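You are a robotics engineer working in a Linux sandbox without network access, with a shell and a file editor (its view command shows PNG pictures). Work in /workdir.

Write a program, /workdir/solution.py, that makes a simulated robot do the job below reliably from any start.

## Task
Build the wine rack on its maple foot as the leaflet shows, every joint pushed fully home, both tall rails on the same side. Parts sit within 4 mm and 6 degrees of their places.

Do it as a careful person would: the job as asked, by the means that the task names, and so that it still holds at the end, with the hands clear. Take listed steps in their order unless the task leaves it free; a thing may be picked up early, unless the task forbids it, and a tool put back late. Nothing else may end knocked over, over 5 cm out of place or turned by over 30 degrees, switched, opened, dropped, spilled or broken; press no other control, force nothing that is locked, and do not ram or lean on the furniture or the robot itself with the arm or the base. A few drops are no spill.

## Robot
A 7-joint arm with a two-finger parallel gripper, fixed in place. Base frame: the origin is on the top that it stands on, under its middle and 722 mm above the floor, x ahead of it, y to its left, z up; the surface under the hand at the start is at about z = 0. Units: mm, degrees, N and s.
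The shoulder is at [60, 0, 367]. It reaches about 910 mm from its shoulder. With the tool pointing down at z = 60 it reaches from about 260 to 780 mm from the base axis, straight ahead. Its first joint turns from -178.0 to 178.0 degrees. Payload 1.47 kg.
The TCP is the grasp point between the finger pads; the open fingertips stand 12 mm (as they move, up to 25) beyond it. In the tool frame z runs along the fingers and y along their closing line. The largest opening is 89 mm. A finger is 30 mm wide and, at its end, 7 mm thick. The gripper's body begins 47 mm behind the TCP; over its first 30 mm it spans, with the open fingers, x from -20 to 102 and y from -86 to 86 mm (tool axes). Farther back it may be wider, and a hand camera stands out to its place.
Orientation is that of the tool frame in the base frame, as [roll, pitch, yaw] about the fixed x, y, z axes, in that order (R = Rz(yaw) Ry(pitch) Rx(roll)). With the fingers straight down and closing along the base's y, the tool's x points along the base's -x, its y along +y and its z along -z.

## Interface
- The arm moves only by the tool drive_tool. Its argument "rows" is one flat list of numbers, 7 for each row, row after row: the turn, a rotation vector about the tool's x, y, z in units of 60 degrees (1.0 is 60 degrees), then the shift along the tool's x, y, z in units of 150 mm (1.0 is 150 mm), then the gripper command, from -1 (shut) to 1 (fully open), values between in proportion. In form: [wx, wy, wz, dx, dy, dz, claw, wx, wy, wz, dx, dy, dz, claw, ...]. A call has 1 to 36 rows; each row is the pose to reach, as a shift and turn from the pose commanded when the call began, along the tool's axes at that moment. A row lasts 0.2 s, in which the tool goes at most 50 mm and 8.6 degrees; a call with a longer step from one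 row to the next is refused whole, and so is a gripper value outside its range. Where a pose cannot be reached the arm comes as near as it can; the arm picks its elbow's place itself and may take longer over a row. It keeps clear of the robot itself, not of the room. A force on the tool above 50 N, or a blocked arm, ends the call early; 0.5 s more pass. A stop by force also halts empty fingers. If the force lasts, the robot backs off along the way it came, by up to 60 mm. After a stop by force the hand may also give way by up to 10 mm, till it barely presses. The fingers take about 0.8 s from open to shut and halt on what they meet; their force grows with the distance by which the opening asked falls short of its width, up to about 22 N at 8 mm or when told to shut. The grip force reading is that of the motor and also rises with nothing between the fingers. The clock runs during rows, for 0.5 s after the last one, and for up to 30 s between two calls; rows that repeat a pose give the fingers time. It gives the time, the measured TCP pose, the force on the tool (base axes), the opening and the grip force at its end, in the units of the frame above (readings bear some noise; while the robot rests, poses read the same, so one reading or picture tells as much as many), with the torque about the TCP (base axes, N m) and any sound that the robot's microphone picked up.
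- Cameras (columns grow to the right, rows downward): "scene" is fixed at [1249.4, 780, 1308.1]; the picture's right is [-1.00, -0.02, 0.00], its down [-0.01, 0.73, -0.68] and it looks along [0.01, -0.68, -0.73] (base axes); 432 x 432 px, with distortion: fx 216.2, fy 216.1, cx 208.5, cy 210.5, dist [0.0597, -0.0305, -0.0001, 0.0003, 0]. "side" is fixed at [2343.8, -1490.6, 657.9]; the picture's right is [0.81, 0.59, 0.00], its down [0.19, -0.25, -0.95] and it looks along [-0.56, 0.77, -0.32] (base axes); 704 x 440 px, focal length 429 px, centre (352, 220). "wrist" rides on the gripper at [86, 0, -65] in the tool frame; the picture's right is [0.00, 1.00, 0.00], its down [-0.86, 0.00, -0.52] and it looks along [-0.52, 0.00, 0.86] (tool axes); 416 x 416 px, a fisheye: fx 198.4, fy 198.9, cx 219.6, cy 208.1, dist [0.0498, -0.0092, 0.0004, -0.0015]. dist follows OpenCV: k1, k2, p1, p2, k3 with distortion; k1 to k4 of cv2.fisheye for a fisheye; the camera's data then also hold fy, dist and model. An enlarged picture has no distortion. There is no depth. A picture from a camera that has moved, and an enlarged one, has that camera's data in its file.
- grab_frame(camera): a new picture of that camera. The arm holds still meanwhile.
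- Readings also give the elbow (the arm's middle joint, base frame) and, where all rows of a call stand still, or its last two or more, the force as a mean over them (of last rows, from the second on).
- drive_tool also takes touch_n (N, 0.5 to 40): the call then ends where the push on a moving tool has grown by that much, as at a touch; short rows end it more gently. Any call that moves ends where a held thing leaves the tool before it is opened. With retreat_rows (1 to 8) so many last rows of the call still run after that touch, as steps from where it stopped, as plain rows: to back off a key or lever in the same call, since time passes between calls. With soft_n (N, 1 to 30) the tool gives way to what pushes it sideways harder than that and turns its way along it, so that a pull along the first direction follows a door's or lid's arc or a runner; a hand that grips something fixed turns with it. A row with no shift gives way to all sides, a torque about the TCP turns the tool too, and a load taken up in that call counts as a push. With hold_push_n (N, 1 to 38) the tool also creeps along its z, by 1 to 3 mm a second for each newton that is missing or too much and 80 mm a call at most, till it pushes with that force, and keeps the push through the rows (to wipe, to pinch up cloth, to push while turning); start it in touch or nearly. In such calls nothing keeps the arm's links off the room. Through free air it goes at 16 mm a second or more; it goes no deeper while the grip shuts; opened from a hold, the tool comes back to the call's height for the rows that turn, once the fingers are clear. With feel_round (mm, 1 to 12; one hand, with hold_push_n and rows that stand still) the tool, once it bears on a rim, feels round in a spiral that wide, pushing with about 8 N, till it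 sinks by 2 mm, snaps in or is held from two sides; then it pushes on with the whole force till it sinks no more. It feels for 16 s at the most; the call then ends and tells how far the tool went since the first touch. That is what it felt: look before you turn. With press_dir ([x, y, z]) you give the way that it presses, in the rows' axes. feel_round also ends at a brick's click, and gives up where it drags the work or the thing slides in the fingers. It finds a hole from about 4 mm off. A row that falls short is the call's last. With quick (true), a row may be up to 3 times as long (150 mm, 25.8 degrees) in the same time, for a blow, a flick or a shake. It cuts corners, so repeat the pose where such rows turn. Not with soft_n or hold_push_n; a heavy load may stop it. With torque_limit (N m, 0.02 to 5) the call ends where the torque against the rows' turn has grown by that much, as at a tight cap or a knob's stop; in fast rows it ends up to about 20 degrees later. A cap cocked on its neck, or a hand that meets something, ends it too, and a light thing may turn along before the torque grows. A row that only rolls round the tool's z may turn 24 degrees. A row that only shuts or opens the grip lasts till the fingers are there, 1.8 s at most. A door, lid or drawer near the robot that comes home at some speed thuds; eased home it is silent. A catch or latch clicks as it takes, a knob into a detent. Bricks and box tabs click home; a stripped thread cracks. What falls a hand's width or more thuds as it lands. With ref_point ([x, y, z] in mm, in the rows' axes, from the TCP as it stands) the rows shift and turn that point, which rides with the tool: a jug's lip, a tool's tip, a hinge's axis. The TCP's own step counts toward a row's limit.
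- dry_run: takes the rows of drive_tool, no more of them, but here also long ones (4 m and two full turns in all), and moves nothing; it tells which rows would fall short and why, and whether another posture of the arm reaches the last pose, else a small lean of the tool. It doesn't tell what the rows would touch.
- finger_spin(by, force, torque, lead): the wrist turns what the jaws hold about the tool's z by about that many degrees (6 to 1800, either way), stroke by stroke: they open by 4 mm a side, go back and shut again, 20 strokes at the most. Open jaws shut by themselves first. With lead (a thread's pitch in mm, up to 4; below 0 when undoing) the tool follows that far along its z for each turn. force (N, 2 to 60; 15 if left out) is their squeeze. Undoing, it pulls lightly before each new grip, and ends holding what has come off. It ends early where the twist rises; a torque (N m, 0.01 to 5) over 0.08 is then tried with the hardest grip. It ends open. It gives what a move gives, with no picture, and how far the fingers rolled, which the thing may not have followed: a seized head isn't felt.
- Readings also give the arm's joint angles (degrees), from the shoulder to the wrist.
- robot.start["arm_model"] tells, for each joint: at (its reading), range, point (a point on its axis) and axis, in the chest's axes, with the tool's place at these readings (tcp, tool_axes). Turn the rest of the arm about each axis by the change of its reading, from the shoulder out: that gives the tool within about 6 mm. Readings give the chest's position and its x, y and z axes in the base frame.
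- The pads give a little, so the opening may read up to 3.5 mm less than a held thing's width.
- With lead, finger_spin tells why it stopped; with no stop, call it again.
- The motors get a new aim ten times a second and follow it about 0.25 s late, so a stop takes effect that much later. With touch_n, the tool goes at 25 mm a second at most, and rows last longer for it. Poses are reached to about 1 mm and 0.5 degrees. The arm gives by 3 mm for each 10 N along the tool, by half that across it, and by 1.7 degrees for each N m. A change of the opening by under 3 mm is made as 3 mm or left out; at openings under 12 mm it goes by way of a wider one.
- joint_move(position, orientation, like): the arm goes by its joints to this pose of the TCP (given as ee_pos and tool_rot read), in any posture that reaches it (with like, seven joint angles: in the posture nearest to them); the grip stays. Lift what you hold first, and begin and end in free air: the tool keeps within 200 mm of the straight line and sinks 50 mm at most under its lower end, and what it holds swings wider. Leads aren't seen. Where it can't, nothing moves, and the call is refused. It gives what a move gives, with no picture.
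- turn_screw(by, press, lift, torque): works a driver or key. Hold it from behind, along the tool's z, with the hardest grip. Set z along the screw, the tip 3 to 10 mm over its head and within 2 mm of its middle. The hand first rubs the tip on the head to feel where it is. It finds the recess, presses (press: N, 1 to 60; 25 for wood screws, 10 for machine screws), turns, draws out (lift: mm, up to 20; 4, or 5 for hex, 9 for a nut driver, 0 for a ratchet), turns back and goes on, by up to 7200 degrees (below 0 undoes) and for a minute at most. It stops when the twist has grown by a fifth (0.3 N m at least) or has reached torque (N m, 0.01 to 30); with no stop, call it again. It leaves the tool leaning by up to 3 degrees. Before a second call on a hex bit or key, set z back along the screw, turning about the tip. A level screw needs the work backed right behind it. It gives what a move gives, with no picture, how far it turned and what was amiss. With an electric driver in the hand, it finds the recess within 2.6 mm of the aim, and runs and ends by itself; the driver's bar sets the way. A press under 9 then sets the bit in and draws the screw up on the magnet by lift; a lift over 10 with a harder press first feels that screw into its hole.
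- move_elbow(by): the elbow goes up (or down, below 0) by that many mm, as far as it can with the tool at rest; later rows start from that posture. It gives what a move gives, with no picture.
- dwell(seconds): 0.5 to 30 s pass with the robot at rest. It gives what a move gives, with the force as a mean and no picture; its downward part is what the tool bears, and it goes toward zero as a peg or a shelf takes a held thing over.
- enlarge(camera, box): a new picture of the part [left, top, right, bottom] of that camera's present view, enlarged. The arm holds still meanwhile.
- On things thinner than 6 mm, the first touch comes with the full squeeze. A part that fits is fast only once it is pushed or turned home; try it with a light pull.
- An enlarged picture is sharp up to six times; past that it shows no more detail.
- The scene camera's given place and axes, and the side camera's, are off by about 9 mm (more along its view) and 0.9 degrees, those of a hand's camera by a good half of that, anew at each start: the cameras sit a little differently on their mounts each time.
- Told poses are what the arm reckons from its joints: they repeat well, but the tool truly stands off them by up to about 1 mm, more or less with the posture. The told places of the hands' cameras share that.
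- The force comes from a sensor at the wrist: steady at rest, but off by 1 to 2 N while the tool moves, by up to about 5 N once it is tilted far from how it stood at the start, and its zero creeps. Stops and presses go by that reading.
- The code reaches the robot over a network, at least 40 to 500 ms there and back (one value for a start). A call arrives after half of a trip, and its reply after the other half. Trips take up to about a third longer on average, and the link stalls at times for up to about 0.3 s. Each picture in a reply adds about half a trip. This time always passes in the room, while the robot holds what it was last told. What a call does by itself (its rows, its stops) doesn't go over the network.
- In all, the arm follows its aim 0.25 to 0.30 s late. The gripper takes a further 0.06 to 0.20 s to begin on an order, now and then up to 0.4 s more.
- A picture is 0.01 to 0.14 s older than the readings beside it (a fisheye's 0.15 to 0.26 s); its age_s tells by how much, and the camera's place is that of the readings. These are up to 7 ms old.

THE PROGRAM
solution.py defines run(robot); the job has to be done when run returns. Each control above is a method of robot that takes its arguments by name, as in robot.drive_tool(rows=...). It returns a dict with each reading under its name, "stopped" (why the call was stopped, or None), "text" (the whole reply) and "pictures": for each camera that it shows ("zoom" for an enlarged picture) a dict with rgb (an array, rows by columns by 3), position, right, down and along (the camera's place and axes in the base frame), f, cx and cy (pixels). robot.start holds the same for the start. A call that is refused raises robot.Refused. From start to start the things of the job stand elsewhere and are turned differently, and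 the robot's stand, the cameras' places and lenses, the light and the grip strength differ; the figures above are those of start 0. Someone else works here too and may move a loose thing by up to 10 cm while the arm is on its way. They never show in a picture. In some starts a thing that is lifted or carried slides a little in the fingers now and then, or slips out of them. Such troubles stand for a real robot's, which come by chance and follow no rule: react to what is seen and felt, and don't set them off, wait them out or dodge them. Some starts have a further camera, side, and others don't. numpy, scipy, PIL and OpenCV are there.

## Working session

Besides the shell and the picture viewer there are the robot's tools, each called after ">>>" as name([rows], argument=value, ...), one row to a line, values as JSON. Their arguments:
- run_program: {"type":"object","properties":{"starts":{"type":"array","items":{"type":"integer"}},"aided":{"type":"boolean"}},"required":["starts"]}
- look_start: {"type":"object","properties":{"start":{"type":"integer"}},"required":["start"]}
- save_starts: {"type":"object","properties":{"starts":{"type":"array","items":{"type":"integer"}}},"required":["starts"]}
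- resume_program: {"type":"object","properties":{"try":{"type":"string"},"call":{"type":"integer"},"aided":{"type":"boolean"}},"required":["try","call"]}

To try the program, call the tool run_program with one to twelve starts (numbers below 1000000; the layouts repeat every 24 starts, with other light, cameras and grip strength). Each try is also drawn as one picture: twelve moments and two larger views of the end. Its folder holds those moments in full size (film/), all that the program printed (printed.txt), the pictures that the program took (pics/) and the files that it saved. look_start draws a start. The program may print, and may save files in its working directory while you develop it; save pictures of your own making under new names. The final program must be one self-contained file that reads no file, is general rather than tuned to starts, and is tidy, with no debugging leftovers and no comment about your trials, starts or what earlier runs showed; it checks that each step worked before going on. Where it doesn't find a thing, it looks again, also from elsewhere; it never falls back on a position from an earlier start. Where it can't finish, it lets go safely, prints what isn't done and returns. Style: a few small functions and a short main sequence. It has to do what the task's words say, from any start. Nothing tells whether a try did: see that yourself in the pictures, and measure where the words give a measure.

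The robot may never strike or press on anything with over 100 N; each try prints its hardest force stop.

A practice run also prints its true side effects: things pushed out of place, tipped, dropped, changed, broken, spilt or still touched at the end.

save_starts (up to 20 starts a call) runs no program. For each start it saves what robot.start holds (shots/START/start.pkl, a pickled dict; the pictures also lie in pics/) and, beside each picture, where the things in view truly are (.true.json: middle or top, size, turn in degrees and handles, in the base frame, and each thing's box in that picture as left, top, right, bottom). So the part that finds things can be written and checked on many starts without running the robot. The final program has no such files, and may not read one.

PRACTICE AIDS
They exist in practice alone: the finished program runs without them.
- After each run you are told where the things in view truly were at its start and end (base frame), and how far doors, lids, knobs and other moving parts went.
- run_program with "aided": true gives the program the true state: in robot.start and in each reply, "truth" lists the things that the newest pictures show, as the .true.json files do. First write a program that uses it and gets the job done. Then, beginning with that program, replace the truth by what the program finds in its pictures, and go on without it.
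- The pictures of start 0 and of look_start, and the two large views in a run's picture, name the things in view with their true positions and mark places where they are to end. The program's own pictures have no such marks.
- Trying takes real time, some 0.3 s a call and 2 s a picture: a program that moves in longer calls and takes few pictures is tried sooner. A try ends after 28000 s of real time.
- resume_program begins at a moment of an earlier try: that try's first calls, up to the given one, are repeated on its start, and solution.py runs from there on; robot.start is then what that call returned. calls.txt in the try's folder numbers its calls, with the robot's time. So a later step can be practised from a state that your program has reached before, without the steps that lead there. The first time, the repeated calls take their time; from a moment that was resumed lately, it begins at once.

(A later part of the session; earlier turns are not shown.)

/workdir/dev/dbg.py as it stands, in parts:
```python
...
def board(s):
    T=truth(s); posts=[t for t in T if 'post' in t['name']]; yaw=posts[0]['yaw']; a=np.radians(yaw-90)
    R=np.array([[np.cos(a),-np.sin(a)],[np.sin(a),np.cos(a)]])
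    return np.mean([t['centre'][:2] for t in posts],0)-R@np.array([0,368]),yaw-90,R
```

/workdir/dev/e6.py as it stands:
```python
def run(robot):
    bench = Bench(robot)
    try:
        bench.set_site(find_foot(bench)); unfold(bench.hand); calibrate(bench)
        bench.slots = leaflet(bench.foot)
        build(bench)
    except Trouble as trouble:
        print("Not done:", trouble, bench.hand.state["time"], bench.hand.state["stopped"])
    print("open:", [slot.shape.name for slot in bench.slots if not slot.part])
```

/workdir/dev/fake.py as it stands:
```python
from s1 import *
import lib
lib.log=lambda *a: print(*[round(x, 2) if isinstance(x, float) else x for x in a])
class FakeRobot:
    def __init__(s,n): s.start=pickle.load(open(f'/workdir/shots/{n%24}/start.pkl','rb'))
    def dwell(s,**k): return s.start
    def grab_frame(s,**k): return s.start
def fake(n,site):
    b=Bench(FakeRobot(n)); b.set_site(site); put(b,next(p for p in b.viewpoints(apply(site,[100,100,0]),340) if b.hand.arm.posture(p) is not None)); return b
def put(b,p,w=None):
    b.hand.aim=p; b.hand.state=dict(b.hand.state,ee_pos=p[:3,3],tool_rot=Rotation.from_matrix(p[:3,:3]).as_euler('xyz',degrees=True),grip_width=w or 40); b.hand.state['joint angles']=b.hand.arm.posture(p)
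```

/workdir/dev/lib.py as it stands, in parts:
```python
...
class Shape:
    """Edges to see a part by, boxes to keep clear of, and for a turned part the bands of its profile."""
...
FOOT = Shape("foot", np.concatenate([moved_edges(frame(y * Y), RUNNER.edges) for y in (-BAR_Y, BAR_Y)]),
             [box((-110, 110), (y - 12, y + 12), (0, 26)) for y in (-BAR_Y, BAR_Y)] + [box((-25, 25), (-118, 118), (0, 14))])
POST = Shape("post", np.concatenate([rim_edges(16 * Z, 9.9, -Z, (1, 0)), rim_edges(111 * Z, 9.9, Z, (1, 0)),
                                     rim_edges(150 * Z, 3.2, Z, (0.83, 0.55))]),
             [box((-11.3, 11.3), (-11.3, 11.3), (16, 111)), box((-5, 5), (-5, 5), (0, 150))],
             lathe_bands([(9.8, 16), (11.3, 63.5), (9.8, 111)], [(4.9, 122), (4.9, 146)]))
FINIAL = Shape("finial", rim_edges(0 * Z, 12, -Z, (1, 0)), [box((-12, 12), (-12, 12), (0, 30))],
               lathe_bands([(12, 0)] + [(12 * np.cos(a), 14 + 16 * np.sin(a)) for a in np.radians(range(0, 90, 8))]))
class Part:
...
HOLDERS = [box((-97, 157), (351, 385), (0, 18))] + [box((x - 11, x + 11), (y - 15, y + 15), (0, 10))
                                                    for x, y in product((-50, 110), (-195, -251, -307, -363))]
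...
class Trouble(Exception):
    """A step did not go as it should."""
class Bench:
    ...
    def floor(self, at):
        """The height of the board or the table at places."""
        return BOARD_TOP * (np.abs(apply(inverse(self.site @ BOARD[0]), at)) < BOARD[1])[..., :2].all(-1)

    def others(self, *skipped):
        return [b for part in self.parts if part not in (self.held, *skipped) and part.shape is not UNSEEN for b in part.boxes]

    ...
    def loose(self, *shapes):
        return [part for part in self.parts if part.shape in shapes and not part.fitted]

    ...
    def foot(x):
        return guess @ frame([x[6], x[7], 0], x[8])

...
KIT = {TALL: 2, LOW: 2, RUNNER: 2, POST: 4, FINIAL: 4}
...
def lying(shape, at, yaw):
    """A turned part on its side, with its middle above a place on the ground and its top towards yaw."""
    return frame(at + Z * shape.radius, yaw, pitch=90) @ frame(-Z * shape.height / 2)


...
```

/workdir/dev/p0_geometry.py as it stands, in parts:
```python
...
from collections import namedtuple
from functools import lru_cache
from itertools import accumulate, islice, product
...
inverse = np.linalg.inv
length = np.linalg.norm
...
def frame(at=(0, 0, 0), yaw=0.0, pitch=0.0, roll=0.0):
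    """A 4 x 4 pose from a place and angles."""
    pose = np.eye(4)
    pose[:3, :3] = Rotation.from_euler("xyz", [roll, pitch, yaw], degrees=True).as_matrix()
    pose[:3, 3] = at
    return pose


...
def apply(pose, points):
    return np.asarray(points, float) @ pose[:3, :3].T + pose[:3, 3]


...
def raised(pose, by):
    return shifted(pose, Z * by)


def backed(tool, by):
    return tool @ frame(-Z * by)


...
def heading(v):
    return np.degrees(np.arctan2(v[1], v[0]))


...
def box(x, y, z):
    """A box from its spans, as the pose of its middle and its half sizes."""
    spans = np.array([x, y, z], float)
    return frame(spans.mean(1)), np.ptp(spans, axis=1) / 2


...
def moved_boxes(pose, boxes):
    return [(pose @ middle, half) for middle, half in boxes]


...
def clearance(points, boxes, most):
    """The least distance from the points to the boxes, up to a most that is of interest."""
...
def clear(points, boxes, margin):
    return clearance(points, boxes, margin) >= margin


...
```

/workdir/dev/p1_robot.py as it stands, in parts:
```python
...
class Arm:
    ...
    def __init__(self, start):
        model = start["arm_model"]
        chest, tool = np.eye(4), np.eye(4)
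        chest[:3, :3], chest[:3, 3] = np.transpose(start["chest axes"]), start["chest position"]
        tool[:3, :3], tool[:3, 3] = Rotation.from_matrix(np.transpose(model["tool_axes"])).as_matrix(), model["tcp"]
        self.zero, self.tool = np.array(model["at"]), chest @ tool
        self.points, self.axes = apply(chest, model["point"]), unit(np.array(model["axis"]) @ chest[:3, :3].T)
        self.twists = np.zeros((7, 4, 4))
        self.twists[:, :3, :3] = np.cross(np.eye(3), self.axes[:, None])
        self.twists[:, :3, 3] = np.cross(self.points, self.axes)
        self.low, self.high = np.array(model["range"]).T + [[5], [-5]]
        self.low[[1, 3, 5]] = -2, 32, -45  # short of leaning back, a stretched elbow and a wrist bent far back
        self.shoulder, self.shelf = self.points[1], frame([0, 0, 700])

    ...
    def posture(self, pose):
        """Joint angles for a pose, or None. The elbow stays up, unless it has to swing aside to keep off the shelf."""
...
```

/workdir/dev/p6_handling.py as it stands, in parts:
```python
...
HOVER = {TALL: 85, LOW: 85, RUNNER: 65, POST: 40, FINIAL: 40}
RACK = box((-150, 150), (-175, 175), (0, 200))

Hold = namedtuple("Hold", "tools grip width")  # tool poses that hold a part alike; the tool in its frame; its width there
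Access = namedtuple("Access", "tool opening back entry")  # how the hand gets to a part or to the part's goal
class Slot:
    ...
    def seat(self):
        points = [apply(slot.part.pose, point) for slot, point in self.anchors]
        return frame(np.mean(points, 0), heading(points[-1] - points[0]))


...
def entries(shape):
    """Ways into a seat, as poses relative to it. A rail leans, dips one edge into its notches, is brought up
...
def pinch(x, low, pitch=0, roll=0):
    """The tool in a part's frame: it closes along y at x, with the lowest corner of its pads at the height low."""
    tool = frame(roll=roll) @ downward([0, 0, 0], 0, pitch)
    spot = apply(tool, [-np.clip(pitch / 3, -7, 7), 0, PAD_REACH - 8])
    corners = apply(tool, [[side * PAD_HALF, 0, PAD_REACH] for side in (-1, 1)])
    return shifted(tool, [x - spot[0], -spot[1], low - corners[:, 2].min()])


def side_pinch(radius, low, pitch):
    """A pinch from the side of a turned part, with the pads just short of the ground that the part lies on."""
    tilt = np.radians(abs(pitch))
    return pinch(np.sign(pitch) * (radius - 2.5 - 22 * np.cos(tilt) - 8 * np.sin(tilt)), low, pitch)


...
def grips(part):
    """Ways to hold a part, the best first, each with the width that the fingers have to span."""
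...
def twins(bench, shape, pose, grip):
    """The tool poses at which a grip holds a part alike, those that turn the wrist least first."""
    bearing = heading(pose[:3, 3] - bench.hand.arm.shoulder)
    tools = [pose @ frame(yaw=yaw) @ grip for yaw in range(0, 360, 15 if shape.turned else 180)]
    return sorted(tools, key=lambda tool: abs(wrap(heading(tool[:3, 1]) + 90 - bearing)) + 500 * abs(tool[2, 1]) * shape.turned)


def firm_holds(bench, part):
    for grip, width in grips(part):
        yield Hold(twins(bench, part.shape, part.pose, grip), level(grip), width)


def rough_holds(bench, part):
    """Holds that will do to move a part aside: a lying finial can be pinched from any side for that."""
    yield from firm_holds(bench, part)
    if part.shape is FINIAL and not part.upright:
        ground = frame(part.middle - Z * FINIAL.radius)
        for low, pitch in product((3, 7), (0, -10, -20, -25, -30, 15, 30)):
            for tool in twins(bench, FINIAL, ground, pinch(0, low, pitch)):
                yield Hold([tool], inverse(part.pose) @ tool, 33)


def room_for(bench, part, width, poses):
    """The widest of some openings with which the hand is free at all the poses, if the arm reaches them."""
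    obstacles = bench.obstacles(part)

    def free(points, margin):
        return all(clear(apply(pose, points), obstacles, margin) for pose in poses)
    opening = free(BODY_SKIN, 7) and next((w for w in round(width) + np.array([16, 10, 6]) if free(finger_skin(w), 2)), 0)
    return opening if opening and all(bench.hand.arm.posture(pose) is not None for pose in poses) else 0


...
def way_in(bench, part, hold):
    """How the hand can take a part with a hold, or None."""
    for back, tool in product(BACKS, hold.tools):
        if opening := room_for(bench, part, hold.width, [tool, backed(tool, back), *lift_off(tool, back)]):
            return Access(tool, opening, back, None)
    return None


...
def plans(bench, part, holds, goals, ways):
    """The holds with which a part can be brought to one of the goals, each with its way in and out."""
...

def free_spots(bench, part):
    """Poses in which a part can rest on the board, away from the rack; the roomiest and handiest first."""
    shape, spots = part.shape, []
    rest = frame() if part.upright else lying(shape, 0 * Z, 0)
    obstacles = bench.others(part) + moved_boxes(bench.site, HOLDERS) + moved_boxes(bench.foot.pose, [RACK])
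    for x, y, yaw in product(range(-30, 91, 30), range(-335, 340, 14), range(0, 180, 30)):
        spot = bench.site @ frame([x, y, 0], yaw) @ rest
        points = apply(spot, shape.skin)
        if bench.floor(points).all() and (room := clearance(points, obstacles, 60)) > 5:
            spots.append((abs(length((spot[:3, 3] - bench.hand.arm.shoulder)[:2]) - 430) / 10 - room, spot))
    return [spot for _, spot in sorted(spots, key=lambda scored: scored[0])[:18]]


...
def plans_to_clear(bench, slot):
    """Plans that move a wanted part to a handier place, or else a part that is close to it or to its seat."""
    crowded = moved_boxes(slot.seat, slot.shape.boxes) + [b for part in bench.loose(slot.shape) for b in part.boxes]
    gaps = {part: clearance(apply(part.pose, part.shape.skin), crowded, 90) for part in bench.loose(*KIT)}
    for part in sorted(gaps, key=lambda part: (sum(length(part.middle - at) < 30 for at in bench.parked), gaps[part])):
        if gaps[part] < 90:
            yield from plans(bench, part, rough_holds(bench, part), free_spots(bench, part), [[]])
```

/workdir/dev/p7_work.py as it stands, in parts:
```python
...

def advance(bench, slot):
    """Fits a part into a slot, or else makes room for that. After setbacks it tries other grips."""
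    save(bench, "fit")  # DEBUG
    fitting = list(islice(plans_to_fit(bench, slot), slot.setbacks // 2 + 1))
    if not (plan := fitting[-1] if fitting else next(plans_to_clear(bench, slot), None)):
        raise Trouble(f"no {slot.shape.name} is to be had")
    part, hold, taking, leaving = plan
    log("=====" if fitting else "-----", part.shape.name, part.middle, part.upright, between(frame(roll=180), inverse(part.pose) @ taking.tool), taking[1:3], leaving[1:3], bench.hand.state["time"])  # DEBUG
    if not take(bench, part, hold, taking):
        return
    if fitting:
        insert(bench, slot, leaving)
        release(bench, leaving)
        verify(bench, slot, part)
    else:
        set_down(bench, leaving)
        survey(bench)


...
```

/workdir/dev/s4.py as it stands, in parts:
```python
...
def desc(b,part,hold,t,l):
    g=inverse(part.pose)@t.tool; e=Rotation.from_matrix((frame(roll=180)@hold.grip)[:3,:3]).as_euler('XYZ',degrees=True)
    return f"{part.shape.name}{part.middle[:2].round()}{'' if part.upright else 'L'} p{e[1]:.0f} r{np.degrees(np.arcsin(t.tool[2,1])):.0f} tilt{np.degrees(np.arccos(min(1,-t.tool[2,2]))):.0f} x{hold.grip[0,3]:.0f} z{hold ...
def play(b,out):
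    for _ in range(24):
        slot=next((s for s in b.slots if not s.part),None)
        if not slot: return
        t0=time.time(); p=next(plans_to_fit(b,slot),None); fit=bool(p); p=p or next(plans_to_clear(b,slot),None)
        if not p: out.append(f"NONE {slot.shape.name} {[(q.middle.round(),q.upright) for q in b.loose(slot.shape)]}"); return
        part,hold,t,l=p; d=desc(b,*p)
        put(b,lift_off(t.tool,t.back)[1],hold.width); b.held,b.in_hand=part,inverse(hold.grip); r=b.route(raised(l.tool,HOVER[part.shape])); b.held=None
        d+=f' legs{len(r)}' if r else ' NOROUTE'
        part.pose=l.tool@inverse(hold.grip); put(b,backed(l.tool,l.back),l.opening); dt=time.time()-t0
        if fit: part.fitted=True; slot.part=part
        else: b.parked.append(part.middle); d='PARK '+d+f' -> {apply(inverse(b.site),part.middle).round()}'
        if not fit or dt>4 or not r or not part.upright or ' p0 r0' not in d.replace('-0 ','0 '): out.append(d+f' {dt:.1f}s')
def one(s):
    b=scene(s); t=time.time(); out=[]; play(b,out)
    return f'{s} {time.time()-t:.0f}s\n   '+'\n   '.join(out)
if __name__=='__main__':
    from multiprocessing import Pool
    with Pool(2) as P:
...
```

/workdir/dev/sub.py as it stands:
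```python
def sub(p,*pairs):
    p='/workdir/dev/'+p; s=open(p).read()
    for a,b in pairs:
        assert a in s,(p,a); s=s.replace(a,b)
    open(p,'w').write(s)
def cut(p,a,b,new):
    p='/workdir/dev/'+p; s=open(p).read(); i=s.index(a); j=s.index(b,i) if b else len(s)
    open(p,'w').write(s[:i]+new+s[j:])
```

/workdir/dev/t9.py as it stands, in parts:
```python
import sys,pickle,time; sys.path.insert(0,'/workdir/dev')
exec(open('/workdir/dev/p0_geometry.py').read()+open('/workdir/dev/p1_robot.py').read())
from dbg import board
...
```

```bash
cd /workdir/dev; python3 - <<'E'
from sub import *
sub('p1_robot.py',("        self.low[[1, 3, 5]] = -2, 32, -45  # short of leaning back, a stretched elbow and a wrist bent far back\n",
"        self.low[[1, 2, 3, 5]], self.high[2] = (-2, -120, 32, -45), 120  # no elbow behind the shoulder or stretched out\n"))
cut('p6_handling.py','def rough_holds','def room_for','''def tipping_holds(bench, part):
    """Holds with which a lying finial can be stood on the board. The pads reach a little below its base."""
    for pitch in (60, 65):
        grip = side_pinch(FINIAL.radius, -2, pitch)
        yield Hold([part.pose @ grip], grip, 24)


def rough_holds(bench, part):
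    """Holds that will do to move a part aside: a lying finial can be pinched from any side for that."""
    if part.upright or part.shape is not FINIAL:
        yield from firm_holds(bench, part)
        return
    ground = frame(part.middle - Z * FINIAL.radius)
    for low, pitch in product((3, 7), (0, -10, -20, -25, -30, 15, 30)):
        for tool in twins(bench, FINIAL, ground, pinch(0, low, pitch)):
            yield Hold([tool], inverse(part.pose) @ tool, 33)


''')
cut('p6_handling.py','def free_spots',None,'''def free_spots(bench, part, upright):
    """Poses in which a part can rest on the board, away from the rack and from where it is; the best first."""
    shape, shoulder, spots = part.shape, bench.hand.arm.shoulder, []
    holders = moved_boxes(bench.site, HOLDERS)
    obstacles = bench.others() + moved_boxes(bench.foot.pose, [RACK])
    yaws = (0, 90) if not shape.turned else (0,) if upright else (0, 45, -45, 90, -90)
    for x, y, yaw in product(range(-30, 121, 30), range(-335, 340, 14), yaws):
        at = apply(bench.site, [x, y, 0])
        spot = bench.site @ frame([x, y, 0], yaw) if upright else lying(shape, at, heading(at - shoulder) + yaw)
        points = apply(spot, shape.skin)
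        if bench.floor(points).all() and clear(points, holders, 30 if shape.turned else 5):
            room = clearance(points, obstacles, 60)
            spots += [(abs(length((at - shoulder)[:2]) - 450) / 10 + abs(yaw) / 20 - room, spot)] * int(room > 12)
    return [spot for _, spot in sorted(spots, key=lambda scored: scored[0])[:15]]


def plans_aside(bench, part):
    """Plans that put a part down at a free spot, standing a finial up if that can be done."""
    if part.shape is FINIAL and not part.upright:
        yield from plans(bench, part, tipping_holds(bench, part), [raised(spot, 5) for spot in free_spots(bench, part, True)], [[]])
    yield from plans(bench, part, rough_holds(bench, part), free_spots(bench, part, part.upright), [[]])


def plans_to_fit(bench, slot):
    strays = [b for part in bench.loose(*KIT) if part.shape is not slot.shape for b in part.boxes]
    if clear(apply(slot.seat, slot.shape.skin), strays, 1):
        for part in sorted(bench.loose(slot.shape), key=lambda part: length(part.middle - apply(bench.site, 200 * X))):
            yield from plans(bench, part, firm_holds(bench, part), [slot.seat], entries(slot.shape))


def plans_to_clear(bench, slot):
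    """Plans that move a wanted part to a handier place, or else a part that is close to it or to its seat."""
    crowded = moved_boxes(slot.seat, slot.shape.boxes) + [b for part in bench.loose(slot.shape) for b in part.boxes]
    gaps = {part: clearance(apply(part.pose, part.shape.skin), crowded, 90) for part in bench.loose(*KIT)}
    for part in sorted(gaps, key=lambda part: gaps[part] + 20 * sum(length(part.middle - at) < 30 for at in bench.parked)):
        if gaps[part] < 90:
            yield from plans_aside(bench, part)


def plans_ahead(bench):
    """Plans that move those finials away which the finished rack would shut in."""
    for part in bench.loose(FINIAL):
        later = copy(bench)
        later.parts = [part, Part(FINISHED, bench.foot.pose)]
        if not any(way_in(later, part, hold) for hold in rough_holds(later, part)):
            yield from plans_aside(bench, part)


''')
sub('p6_handling.py',("RACK = box((-150, 150), (-175, 175), (0, 200))\n","RACK = box((-150, 150), (-175, 175), (0, 200))\nFINISHED = Shape(\"rack\", FOOT.edges, [box((-114, 114), (-146, 146), (0, 180)), box((-70, 70), (-157, 157), (0, 192))])\n"))
sub('p0_geometry.py',("from functools","from copy import copy\nfrom functools"))
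sub('p7_work.py',("free_spots(bench, part), [[]])","free_spots(bench, part, part.upright), [[]])"),
("""    fitting = list(islice(plans_to_fit(bench, slot), slot.setbacks // 2 + 1))
    if not (plan := fitting[-1] if fitting else next(plans_to_clear(bench, slot), None)):
        raise Trouble(f"no {slot.shape.name} is to be had")
    part, hold, taking, leaving = plan
""","""    (part, hold, taking, leaving), fitting = choose(bench, slot)
"""),
('''def advance(bench, slot):
    """Fits a part into a slot, or else makes room for that. After setbacks it tries other grips."""''','''def choose(bench, slot):
    """The plan to follow next, and whether it fills the slot. After setbacks it turns to other grips."""
    choices = (plans_ahead(bench) if slot.shape is POST else (), plans_to_fit(bench, slot), plans_to_clear(bench, slot))
    for choice in choices:
        if found := list(islice(choice, slot.setbacks // 2 + 1)):
            return found[-1], choice is choices[1]
    raise Trouble(f"no {slot.shape.name} is to be had")


def advance(bench, slot):
    """Fits a part into a slot, or else makes room for that."""'''))
sub('s4.py',("""        t0=time.time(); p=next(plans_to_fit(b,slot),None); fit=bool(p); p=p or next(plans_to_clear(b,slot),None)
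        if not p: out""","""        t0=time.time()
        try: p,fit=choose(b,slot)
        except Trouble: p=None
        if not p or len(b.parked)>3: out"""),("""if not fit or dt>4 or not r or not part.upright or ' p0 r0' not in d.replace('-0 ','0 '):""","if not fit or dt>5 or not r or 'L p' in d or VERB:"),("def one(s)","VERB=len(sys.argv)<4\ndef one(s)"),
(" j7 {b.hand.arm.posture(t.tool)[6]:.0f}/{b.hand.arm.posture(l.tool)[6]:.0f}"," j3 {b.hand.arm.posture(backed(t.tool,t.back))[2]:.0f}/{b.hand.arm.posture(raised(l.tool,HOVER[part.shape]))[2]:.0f} j7 {b.hand.arm.posture(t.tool)[6]:.0f}/{b.hand.arm.posture(l.tool)[6]:.0f}"),
("""return f'{s} {time.time()-t:.0f}s\\n   '+'\\n   '.join(out)""","""return '\\n   '.join([f'{s} {time.time()-t:.0f}s']+out)"""))
E
./mk.sh dev/e6.py; export OMP_NUM_THREADS=1 OPENBLAS_NUM_THREADS=1; time python3 s4.py $(seq 0 23)
```

```text
< truncated: earlier output is in /tmp/bash_jobs.1000/f653d77dae80/stdout >
3 o26/26 b55/55 j3 -117/-101 j7 -42/-21 legs1 5.2s
   tall rail[ 375. -697.] p35 r0 tilt35 x-46 z59 o28/28 b55/55 j3 1/-97 j7 -97/112 legs3 7.2s
   low rail[ 375. -753.] p30 r18 tilt35 x-44 z53 o33/33 b55/55 j3 1/-109 j7 -106/58 legs3 17.0s
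   finial[207.  20.] p-10 r0 tilt10 x-0 z30 o40/40 b35/55 j3 77/-116 j7 -44/-58 legs4 9.0s
10 55s
   post[340. -22.] p0 r0 tilt0 x0 z140 o26/26 b55/55 j3 -118/0 j7 -48/5 legs4 5.9s
   tall rail[ 375. -697.] p35 r0 tilt35 x-46 z59 o28/28 b55/55 j3 1/-97 j7 -97/112 legs3 7.0s
   low rail[ 375. -753.] p30 r18 tilt35 x-44 z53 o33/33 b55/55 j3 1/-109 j7 -106/58 legs3 14.4s
   PARK finial[ 552. -322.]L p90 r0 tilt0 x-16 z15 o49/49 b55/55 j3 0/0 j7 -33/-75 legs2 -> [120. 253.  12.] 1.9s
   PARK finial[ 465. -137.]L p60 r-0 tilt30 x-19 z23 o40/40 b55/55 j3 0/-1 j7 0/166 legs1 -> [ 30. 253.  20.] 0.5s
11 40s
   post[206. 175.] p-15 r0 tilt15 x-1 z143 o26/26 b55/55 j3 114/-102 j7 42/-27 legs4 10.5s
12 58s
   post[270.  28.] p-15 r0 tilt15 x-1 z143 o26/26 b55/55 j3 118/-113 j7 33/-28 legs4 9.9s
   finial[ 236. -111.] p-10 r0 tilt10 x-0 z30 o40/40 b55/55 j3 -92/-0 j7 3/-45 legs3 5.1s
   finial[317. -17.] p0 r0 tilt0 x0 z28 o40/40 b55/55 j3 -102/-86 j7 70/-14 legs2 11.2s
13 69s
   post[340. -22.] p0 r0 tilt0 x0 z140 o26/26 b55/55 j3 -118/0 j7 -48/5 legs4 5.2s
   tall rail[ 375. -697.] p35 r0 tilt35 x-46 z59 o28/28 b55/55 j3 1/-97 j7 -97/112 legs3 8.4s
   low rail[ 389. -767.] p30 r18 tilt35 x-44 z53 o33/33 b55/55 j3 2/-109 j7 -94/58 legs3 22.7s
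   PARK finial[185.  20.]L p70 r0 tilt20 x-19 z15 o49/49 b55/55 j3 109/-1 j7 4/-48 legs3 -> [120. 253.  12.] 5.2s
   PARK finial[ 465. -137.]L p60 r0 tilt30 x-19 z23 o40/40 b55/55 j3 0/-1 j7 0/166 legs1 -> [ 30. 253.  20.] 0.8s
14 68s
   post[410. -22.] p0 r0 tilt0 x0 z140 o26/26 b55/55 j3 -104/0 j7 -23/-5 legs3 7.1s
   post[340. -22.] p0 r0 tilt0 x0 z140 o26/26 b55/55 j3 -117/0 j7 -48/5 legs4 10.0s
   post[270. -22.] p-15 r0 tilt15 x-1 z143 o26/26 b55/55 j3 -117/-101 j7 -42/-21 legs1 6.8s
   tall rail[ 375. -697.] p35 r0 tilt35 x-46 z59 o28/28 b55/55 j3 1/-97 j7 -97/112 legs3 6.0s
   low rail[ 375. -753.] p30 r18 tilt35 x-44 z53 o33/33 b55/55 j3 1/-109 j7 -106/58 legs3 12.8s
   finial[ 201. -234.] p45 r0 tilt45 x-7 z42 o40/40 b55/55 j3 -65/-97 j7 90/136 legs3 10.7s
15 32s
16 57s
   tall rail[ 375. -697.] p35 r0 tilt35 x-46 z59 o28/28 b55/55 j3 1/-97 j7 -97/112 legs3 5.2s
   low rail[ 375. -753.] p30 r18 tilt35 x-44 z53 o33/33 b55/55 j3 1/-109 j7 -106/58 legs3 14.8s
   PARK finial[ 190. -194.]L p90 r0 tilt0 x-15 z15 o49/49 b55/55 j3 -82/-0 j7 -56/-106 legs3 -> [120. 253.  12.] 4.2s
   PARK finial[ 465. -137.]L p60 r0 tilt30 x-19 z23 o40/40 b55/55 j3 -0/-1 j7 0/166 legs1 -> [ 30. 253.  20.] 0.9s
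   finial[ 375. -137.] p0 r0 tilt0 x0 z28 o40/40 b55/55 j3 -0/-113 j7 7/-68 legs3 5.2s
17 57s
   post[340. -22.] p0 r0 tilt0 x0 z140 o26/26 b55/55 j3 -118/0 j7 -48/5 legs4 5.9s
   tall rail[ 375. -697.] p35 r0 tilt35 x-46 z59 o28/28 b55/55 j3 1/-97 j7 -97/112 legs3 5.5s
   low rail[ 375. -753.] p30 r18 tilt35 x-44 z53 o33/33 b55/55 j3 1/-109 j7 -105/58 legs3 13.8s
   finial[ 237. -115.] p-10 r0 tilt10 x-0 z30 o40/40 b55/55 j3 -92/-0 j7 -0/-47 legs3 5.0s
   PARK finial[427.  34.]L p90 r0 tilt0 x-16 z15 o43/49 b55/55 j3 0/0 j7 -30/94 legs1 -> [120. 267.  12.] 1.6s
   PARK finial[ 465. -123.]L p60 r0 tilt30 x-19 z23 o40/40 b55/55 j3 0/-1 j7 -0/166 legs1 -> [ 30. 253.  20.] 0.5s
18 54s
   post[340. -22.] p0 r0 tilt0 x0 z140 o26/26 b55/55 j3 -118/0 j7 -48/5 legs4 5.2s
   tall rail[ 375. -697.] p35 r0 tilt35 x-46 z59 o28/28 b55/55 j3 1/-97 j7 -97/112 legs3 5.7s
   low rail[ 375. -753.] p30 r18 tilt35 x-44 z53 o33/33 b55/55 j3 1/-109 j7 -106/58 legs3 13.4s
   PARK finial[ 188. -101.]L p80 r0 tilt10 x-18 z15 o49/49 b55/55 j3 -86/-1 j7 34/-81 legs3 -> [120. 253.  12.] 3.4s
   PARK finial[ 465. -137.]L p60 r0 tilt30 x-19 z23 o40/40 b55/55 j3 0/-1 j7 0/166 legs1 -> [ 30. 253.  20.] 0.5s
19 38s
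   post[270.  28.] p-15 r0 tilt15 x-1 z143 o26/26 b55/55 j3 118/-113 j7 33/-28 legs4 10.1s
Still running in the background as job /tmp/bash_jobs.1000/f653d77dae80 (pid 5451)./workdir/dev/s4.py:36: UserWarning: Gimbal lock detected. Setting third angle to zero since it is not possible to uniquely determine all angles.
  b=scene(s); t=time.time(); out=[]; play(b,out)
/workdir/dev/s4.py:36: UserWarning: Gimbal lock detected. Setting third angle to zero since it is not possible to uniquely determine all angles.
  b=scene(s); t=time.time(); out=[]; play(b,out)
```

```bash
cd /workdir; ls; ls dev; cat /tmp/bash_jobs.1000/f653d77dae80/rc 2>/dev/null; grep -c "" /tmp/bash_jobs.1000/f653d77dae80/stdout; grep -E "NONE|NOROUTE" /tmp/bash_jobs.1000/f653d77dae80/stdout; ps aux | grep s4.py | head; wc -l dev/p*.py
```

```text
dev
pics
runs
shots
solution.py
start0
a.py
base.py
cam.py
ck.py
dbg.py
e1.py
e2.py
e3.py
e4.py
e5.py
e6.py
e7.py
e8.py
e9.py
fake.py
lg.sh
lib.py
mk.sh
mont.py
mount2.npy
old
p0_geometry.py
p1_robot.py
p2_shapes.py
p3_vision.py
p4_bench.py
p5_survey.py
p6_handling.py
p7_work.py
p9_debug.py
s1.py
s2.py
s3.py
s4.py
s5.py
s6.py
st.py
sub.py
t1.py
t2.py
t3.py
t4.py
t5.py
t6.py
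t7.py
t8.py
t9.py
t_ik.py
106
agent     5487  0.0  0.0   4320  2668 ?        S    07:20   0:00 grep s4.py
  124 dev/p0_geometry.py
  153 dev/p1_robot.py
  118 dev/p2_shapes.py
  190 dev/p3_vision.py
  188 dev/p4_bench.py
   70 dev/p5_survey.py
  209 dev/p6_handling.py
  223 dev/p7_work.py
   21 dev/p9_debug.py
 1296 total
```

```bash
cd /workdir/dev; cat p0_geometry.py p1_robot.py p2_shapes.py
```

```text
"""Builds the wine rack: lower rails, posts, runners, upper rails, finials. Units: mm, degrees, N."""
from collections import namedtuple
from copy import copy
from functools import lru_cache
from itertools import accumulate, islice, product

import cv2
import numpy as np
from scipy.optimize import least_squares
from scipy.sparse.csgraph import dijkstra
from scipy.spatial.transform import Rotation

X, Y, Z = np.eye(3)
inverse = np.linalg.inv
length = np.linalg.norm


# ---------------------------------------------------------------- geometry

def frame(at=(0, 0, 0), yaw=0.0, pitch=0.0, roll=0.0):
    """A 4 x 4 pose from a place and angles."""
    pose = np.eye(4)
    pose[:3, :3] = Rotation.from_euler("xyz", [roll, pitch, yaw], degrees=True).as_matrix()
    pose[:3, 3] = at
    return pose


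def nudge(step):
    """A pose from a shift and a rotation vector."""
    pose = np.eye(4)
    pose[:3, :3] = cv2.Rodrigues(np.radians(np.asarray(step[3:], float)))[0]
    pose[:3, 3] = step[:3]
    return pose


def between(a, b):
    """The shift and rotation vector that lead from pose a to pose b, in a's axes."""
    relative = inverse(a) @ b
    return np.r_[relative[:3, 3], Rotation.from_matrix(relative[:3, :3]).as_rotvec(degrees=True)]


def apply(pose, points):
    return np.asarray(points, float) @ pose[:3, :3].T + pose[:3, 3]


def shifted(pose, by):
    pose = pose.copy()
    pose[:3, 3] += by
    return pose


def raised(pose, by):
    return shifted(pose, Z * by)


def backed(tool, by):
    return tool @ frame(-Z * by)


def unit(v):
    return v / np.maximum(length(v, axis=-1, keepdims=True), 1e-9)


def heading(v):
    return np.degrees(np.arctan2(v[1], v[0]))


def wrap(angle):
    return (angle + 180) % 360 - 180


def downward(at, yaw, pitch=0.0):
    """A tool pose with the camera's side towards yaw; pitch swings the fingers to that side."""
    return frame(at, yaw, roll=180) @ frame(pitch=pitch)


def box(x, y, z):
    """A box from its spans, as the pose of its middle and its half sizes."""
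    spans = np.array([x, y, z], float)
    return frame(spans.mean(1)), np.ptp(spans, axis=1) / 2


def around(at, half):
    return frame(at), np.full(3, float(half))


def moved_boxes(pose, boxes):
    return [(pose @ middle, half) for middle, half in boxes]


def skin(boxes, gap):
    """Points spread over the faces of boxes."""
    points = []
    for middle, half in boxes:
        grid = np.stack(np.meshgrid(*[np.linspace(-h, h, int(2 * h / gap) + 2) for h in half]), -1).reshape(-1, 3)
        points.append(apply(middle, grid[np.isclose(np.abs(grid), half).any(1)]))
    return np.concatenate(points)


def clearance(points, boxes, most):
    """The least distance from the points to the boxes, up to a most that is of interest."""
    low, high = points.min(0), points.max(0)
    for middle, half in boxes:
        centre, axes = middle[:3, 3], middle[:3, :3]
        if (np.maximum(low - centre, centre - high) < np.abs(axes) @ half + most).all():
            gaps = np.maximum(np.abs((points - centre) @ axes) - half, 0)
            most = min(most, np.sqrt(np.einsum("ij,ij->i", gaps, gaps).min()))
    return most


def clear(points, boxes, margin):
    return clearance(points, boxes, margin) >= margin


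def hidden(eye, points, boxes):
    """Which of the points have a box between them and the eye."""
    behind = np.zeros(points.shape[:-1], bool)
    for middle, half in boxes:
        origin, rays = (eye - middle[:3, 3]) @ middle[:3, :3], (points - eye) @ middle[:3, :3] + 1e-9
        near, far = (-np.sign(rays) * half - origin) / rays, (np.sign(rays) * half - origin) / rays
        behind |= np.maximum(near.max(-1), 0) < np.minimum(far.min(-1), 0.995)
    return behind


# ---------------------------------------------------------------- the robot

PAD_REACH, PAD_HALF = 24.5, 15.0
STAND = [box((-110, 110), (-100, 100), (0, 68)), box((-130, 138), (-133, 218), (68, 101)), box((-10, 130), (-70, 70), (101, 430))]
PALM = [box((-22, 22), (-52, 52), (-60, -45)), box((-38, 38), (-52, 52), (-150, -60)),
        box((-58, -32), (-22, 22), (-122, -80)), box((-45, 45), (-45, 45), (-290, -150))]
CAMERA_MOUNT = [box((72, 108), (-15, 15), (-100, -55)), box((38, 90), (-15, 15), (-135, -95))]


@lru_cache(maxsize=None)
def finger_boxes(width):
    tip, boxes = PAD_REACH - 12.5 * (width / 89) ** 2.7, []
    for half, thick, z in ((PAD_HALF, 7, (tip - 10, tip)), (16, 13, (tip - 38, tip - 10)),
                           (14, 28, (tip - 55, tip - 38)), (14, 47, (-90, tip - 55))):
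        boxes += [box((-half, half), (side * width / 2, side * (width / 2 + thick)), z) for side in (-1, 1)]
    return boxes


@lru_cache(maxsize=None)
def finger_skin(width):
    return skin(finger_boxes(width), 8)


BODY_SKIN = skin(PALM + CAMERA_MOUNT, 14)


class Arm:
    """Kinematics. Postures keep the elbow ahead of the shoulder or low, away from what is behind the robot."""

    def __init__(self, start):
        model = start["arm_model"]
        chest, tool = np.eye(4), np.eye(4)
        chest[:3, :3], chest[:3, 3] = np.transpose(start["chest axes"]), start["chest position"]
        tool[:3, :3], tool[:3, 3] = Rotation.from_matrix(np.transpose(model["tool_axes"])).as_matrix(), model["tcp"]
        self.zero, self.tool = np.array(model["at"]), chest @ tool
        self.points, self.axes = apply(chest, model["point"]), unit(np.array(model["axis"]) @ chest[:3, :3].T)
        self.twists = np.zeros((7, 4, 4))
        self.twists[:, :3, :3] = np.cross(np.eye(3), self.axes[:, None])
        self.twists[:, :3, 3] = np.cross(self.points, self.axes)
        self.low, self.high = np.array(model["range"]).T + [[5], [-5]]
        self.low[[1, 2, 3, 5]], self.high[2] = (-2, -120, 32, -45), 120  # no elbow behind the shoulder or stretched out
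        self.shoulder, self.shelf = self.points[1], frame([0, 0, 700])

    def chain(self, joints):
        """Each joint's point and axis, and the tool's pose."""
        angles = np.radians(joints - self.zero)[:, None, None]
        links = np.eye(4) + np.sin(angles) * self.twists + (1 - np.cos(angles)) * self.twists @ self.twists
        poses = np.array(list(accumulate(links, np.matmul)))
        points, axes = (np.einsum("nij,nj->ni", poses[:, :3, :3], v) for v in (self.points, self.axes))
        return points + poses[:, :3, 3], axes, poses[-1] @ self.tool

    def solve(self, pose, swing):
        """Joint angles that come nearest to a pose with the elbow's axis tilted by swing, and whether they reach it."""
        bearing = heading(apply(pose, [0, 0, -230]) - self.shoulder)
        twist, third = np.clip(wrap(bearing - heading(pose[:3, 1]) - 90), -150, 150), 80 * np.sign(swing)
        joints = np.array([bearing - third, 25, third, 110, 0, 60, twist])
        for _ in range(20):
            points, axes, tool = self.chain(joints)
            miss = np.r_[pose[:3, 3] - tool[:3, 3], 200 * cv2.Rodrigues(pose[:3, :3] @ tool[:3, :3].T)[0].ravel()]
            slopes = np.radians(np.c_[np.cross(axes, tool[:3, 3] - points), 200 * axes])
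            tilting = np.cross(axes, axes[3])[:, 2] * (np.arange(7) < 3) if swing else np.eye(7)[2]
            tilt = np.degrees(axes[3, 2]) if swing else joints[2]
            rows = np.vstack([slopes.T, 0.03 * tilting, 0.005 * np.eye(7)[4], 0.02 * np.eye(7)])
            step = np.linalg.solve(rows.T @ rows, rows[:8].T @ np.r_[miss, 0.03 * (swing - tilt), -0.005 * joints[4]])
            last, joints = joints, np.clip(joints + step * min(1, 25 / np.abs(step).max()), self.low, self.high)
            if np.abs(joints - last).max() < 0.2:
                break
        return joints, length(miss) < 1

    def posture(self, pose):
        """Joint angles for a pose, or None. The elbow stays up, unless it has to swing aside to keep off the shelf."""
        side = np.sign(wrap(heading(pose[:3, 3] - self.shoulder) - heading(self.shelf[:3, 0])))
        best, least = None, 55
        for swing in side * np.array([0, 15, 28, 42]):
            joints, reached = self.solve(pose, swing)
            if reached and self.elbow_room(joints) > least:
                best, least = joints, self.elbow_room(joints)
            if least > 85 or joints[3] < 90:
                break
        return best

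    def elbow_room(self, joints):
        """How far the elbow and the root of the forearm are ahead of the shelf's lower front edge, or under it."""
        points, axes, _ = self.chain(joints)
        root = points[4] + axes[4] * ((points[3] - points[4]) @ axes[4] + 40)
        ahead, _, above = apply(inverse(self.shelf), [points[3] - 90 * axes[3], points[3] + 45 * axes[3], root]).T
        return np.hypot(np.maximum(ahead, 0), np.minimum(above, 0)).min()


class Hand:
    """The robot's controls in terms of absolute poses; aim is the pose that was commanded last."""

    def __init__(self, robot):
        self.robot, self.state, self.arm = robot, robot.start, Arm(robot.start)
        self.aim, self.claw = self.pose, 1.0

    @property
    def pose(self):
        roll, pitch, yaw = self.state["tool_rot"]
        return frame(self.state["ee_pos"], yaw, pitch, roll)

    @property
    def joints(self):
        return np.array(self.state["joint angles"])

    @property
    def width(self):
        return self.state["grip_width"]

    @property
    def force(self):
        return np.array(self.state["ft_force"])

    def drive(self, poses, **options):
        """One row for each pose. Tells whether the call was stopped."""
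        steps = [between(self.aim, pose) for pose in poses]
        rows = [float(v) for step in steps for v in (*step[3:] / 60, *step[:3] / 150, self.claw)]
        self.state = self.robot.drive_tool(rows=rows, **options)
        self.aim = self.pose if self.state["stopped"] else poses[-1]
        return bool(self.state["stopped"])

    def move(self, *goals, pace=30.0, rest=0, **options):
        """Straight lines through the goals. Tells whether the tool was stopped on the way."""
        poses = [self.aim]
        for goal in goals:
            start, step = poses[-1], between(poses[-1], goal)
            count = int(np.ceil(max(length(step[:3]) / pace, length(step[3:]) / 6, 1)))
            poses += [start @ nudge(step * i / count) for i in range(1, count + 1)]
        poses = poses[1:] + [poses[-1]] * rest
        return any(self.drive(poses[i:i + 36], **options) for i in range(0, len(poses), 36))

    def rest(self):
        self.state = self.robot.dwell(seconds=0.5)

    def grip(self, width):
        self.claw = float(np.clip(width / 44.4 - 1, -1, 1))
        self.drive([self.aim] * 5)

    def swing(self, goal, joints):
        """A move by the joints. Tells whether it arrived."""
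        angles = Rotation.from_matrix(goal[:3, :3]).as_euler("xyz", degrees=True)
        try:
            self.state = self.robot.joint_move(position=goal[:3, 3].tolist(), orientation=angles.tolist(),
                                               like=joints.tolist())
        except self.robot.Refused:
            return False
        self.aim = self.pose if self.state["stopped"] else goal
        return not self.state["stopped"]

    def take_posture(self, joints):
        return self.swing(self.arm.chain(joints)[2], joints)


# ---------------------------------------------------------------- the parts
# A part's origin is the middle of its underside, x runs along it and z is up.
# An edge is a set of rows: point, tangent, and the normals of the two faces that meet there.

def spaced(a, b, gap=3.0):
    count = max(1, round(length(b - a) / gap))
    return a + np.outer((np.arange(count) + 0.5) / count, b - a)


def edge_rows(points, tangent, face, other):
    return np.stack(np.broadcast_arrays(points, tangent, face, other), 1)


def moved_edges(pose, edges):
    turned = edges @ pose[:3, :3].T
    turned[:, 0] += pose[:3, 3]
    return turned


def slab_edges(profile, thickness):
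    """The edges of a board that is cut to a profile in x and z."""
    corners = np.array([[x, 0, z] for x, z in profile], float)
    runs = unit(np.diff(corners, axis=0))
    faces, half, rows = np.cross(runs, Y), Y * thickness / 2, []
    for i, (run, face) in enumerate(zip(runs, faces)):
        rows += [edge_rows(spaced(corners[i], corners[i + 1]) + side * half, run, face, side * Y) for side in (-1, 1)]
        if i and faces[i - 1] @ face < 0.85:
            rows.append(edge_rows(spaced(corners[i] - 0.8 * half, corners[i] + 0.8 * half, 1.5), Y, faces[i - 1], face))
    return np.concatenate(rows)


def rim_edges(centre, radius, face, wall):
    """A level circle between a flat face and a round wall, whose normal is given as outward and upward."""
    angles = np.radians(np.arange(0, 360, 7.5 if radius > 8 else 15))
    out = np.c_[np.cos(angles), np.sin(angles), 0 * angles]
    return edge_rows(centre + radius * out, np.cross(Z, out), face, out * wall[0] + Z * wall[1])


def lathe_bands(*profiles):
    """Radius, height and normal along the profiles of a turned part."""
    rows = []
    for corners in map(np.array, profiles):
        for a, b in zip(corners, corners[1:]):
            rows += [[*point, *unit(b - a)[::-1] * [1, -1]] for point in spaced(a, b)]
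    return np.array(rows)


def rail_edges(height, half, depth):
    radius = (half ** 2 + depth ** 2) / (2 * depth)
    angles = np.linspace(-1, 1, 13) * np.arcsin(half / radius)
    top = [(x + radius * np.sin(a), height - depth + radius * (1 - np.cos(a))) for x in (-84.6, 0, 84.6) for a in angles]
    end = [(144.7, height), (152.7, height - 8.5), (152.7, 3)]
    return slab_edges([*((-x, z) for x, z in end[::-1]), *top, *end], 12)


def bar_edges():
    lands = ((-110, -66.5), (-53.5, 53.5), (66.5, 110))
    tops = np.concatenate([slab_edges([(a, 25.9), (a, 26), (b, 26), (b, 25.9)], 24) for a, b in lands])
    return np.concatenate([tops[tops[:, 0, 2] == 26]] + [rim_edges([x, 0, 26], 5.5, Z, (0, 1)) for x in (-93, 93)])


class Shape:
    """Edges to see a part by, boxes to keep clear of, and for a turned part the bands of its profile."""

    def __init__(self, name, edges, boxes, bands=None):
        self.name, self.edges, self.boxes, self.bands = name, edges, boxes, bands
        self.skin, self.turned = skin(boxes, 8), bands is not None
        self.height, self.radius = self.skin[:, 2].max(), self.skin[:, 1].max()

    def outline(self, eye):
        """Points, tangents and outward directions of the edges and contours that the eye sees, in the part's frame."""
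        facing = np.einsum("nij,nj->ni", self.edges[:, 2:], unit(eye - self.edges[:, 0]))
        edges = self.edges[(facing.max(1) > 0.12) & ((facing.min(1) > 0.1) | (facing.min(1) < 0.02))]
        rows = [np.stack([edges[:, 0], edges[:, 1], unit(edges[:, 2] + edges[:, 3])])]
        if self.turned:
            radius, z, out, up = self.bands.T
            cosine = (radius - up * (eye[2] - z) / out) / max(length(eye[:2]), 1e-3)
            keep = np.abs(cosine) < 0.98
            for side in (-1, 1):
                angle = np.arctan2(eye[1], eye[0]) + side * np.arccos(cosine[keep])
                radial = np.c_[np.cos(angle), np.sin(angle), 0 * angle]
                contour = radial * radius[keep, None] + np.outer(z[keep], Z)
                normal = radial * out[keep, None] + np.outer(up[keep], Z)
                rows.append([contour, unit(np.cross(normal, eye - contour)), normal])
        return np.concatenate(rows, 1)


RAIL_X, POST_X, BAR_Y, STOREY = 60, 93, 130, 121
TALL = Shape("tall rail", rail_edges(66.6, 16, 14.6), [box((-153, 153), (-6, 6), (0, 66.6))])
LOW = Shape("low rail", rail_edges(47, 31.7, 13.7), [box((-153, 153), (-6, 6), (0, 47))])
RUNNER = Shape("runner", bar_edges(), [box((-110, 110), (-12, 12), (0, 26))])
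FOOT = Shape("foot", np.concatenate([moved_edges(frame(y * Y), RUNNER.edges) for y in (-BAR_Y, BAR_Y)]),
             [box((-110, 110), (y - 12, y + 12), (0, 26)) for y in (-BAR_Y, BAR_Y)] + [box((-25, 25), (-118, 118), (0, 14))])
POST = Shape("post", np.concatenate([rim_edges(16 * Z, 9.9, -Z, (1, 0)), rim_edges(111 * Z, 9.9, Z, (1, 0)),
                                     rim_edges(150 * Z, 3.2, Z, (0.83, 0.55))]),
             [box((-11.3, 11.3), (-11.3, 11.3), (16, 111)), box((-5, 5), (-5, 5), (0, 150))],
             lathe_bands([(9.8, 16), (11.3, 63.5), (9.8, 111)], [(4.9, 122), (4.9, 146)]))
FINIAL = Shape("finial", rim_edges(0 * Z, 12, -Z, (1, 0)), [box((-12, 12), (-12, 12), (0, 30))],
               lathe_bands([(12, 0)] + [(12 * np.cos(a), 14 + 16 * np.sin(a)) for a in np.radians(range(0, 90, 8))]))


class Part:
    def __init__(self, shape, pose):
        self.shape, self.pose, self.fitted = shape, pose, False

    @property
    def boxes(self):
        return moved_boxes(self.pose, self.shape.boxes)

    @property
    def middle(self):
        return apply(self.pose, Z * self.shape.height / 2)

    @property
    def upright(self):
        return self.pose[2, 2] > 0.9
```

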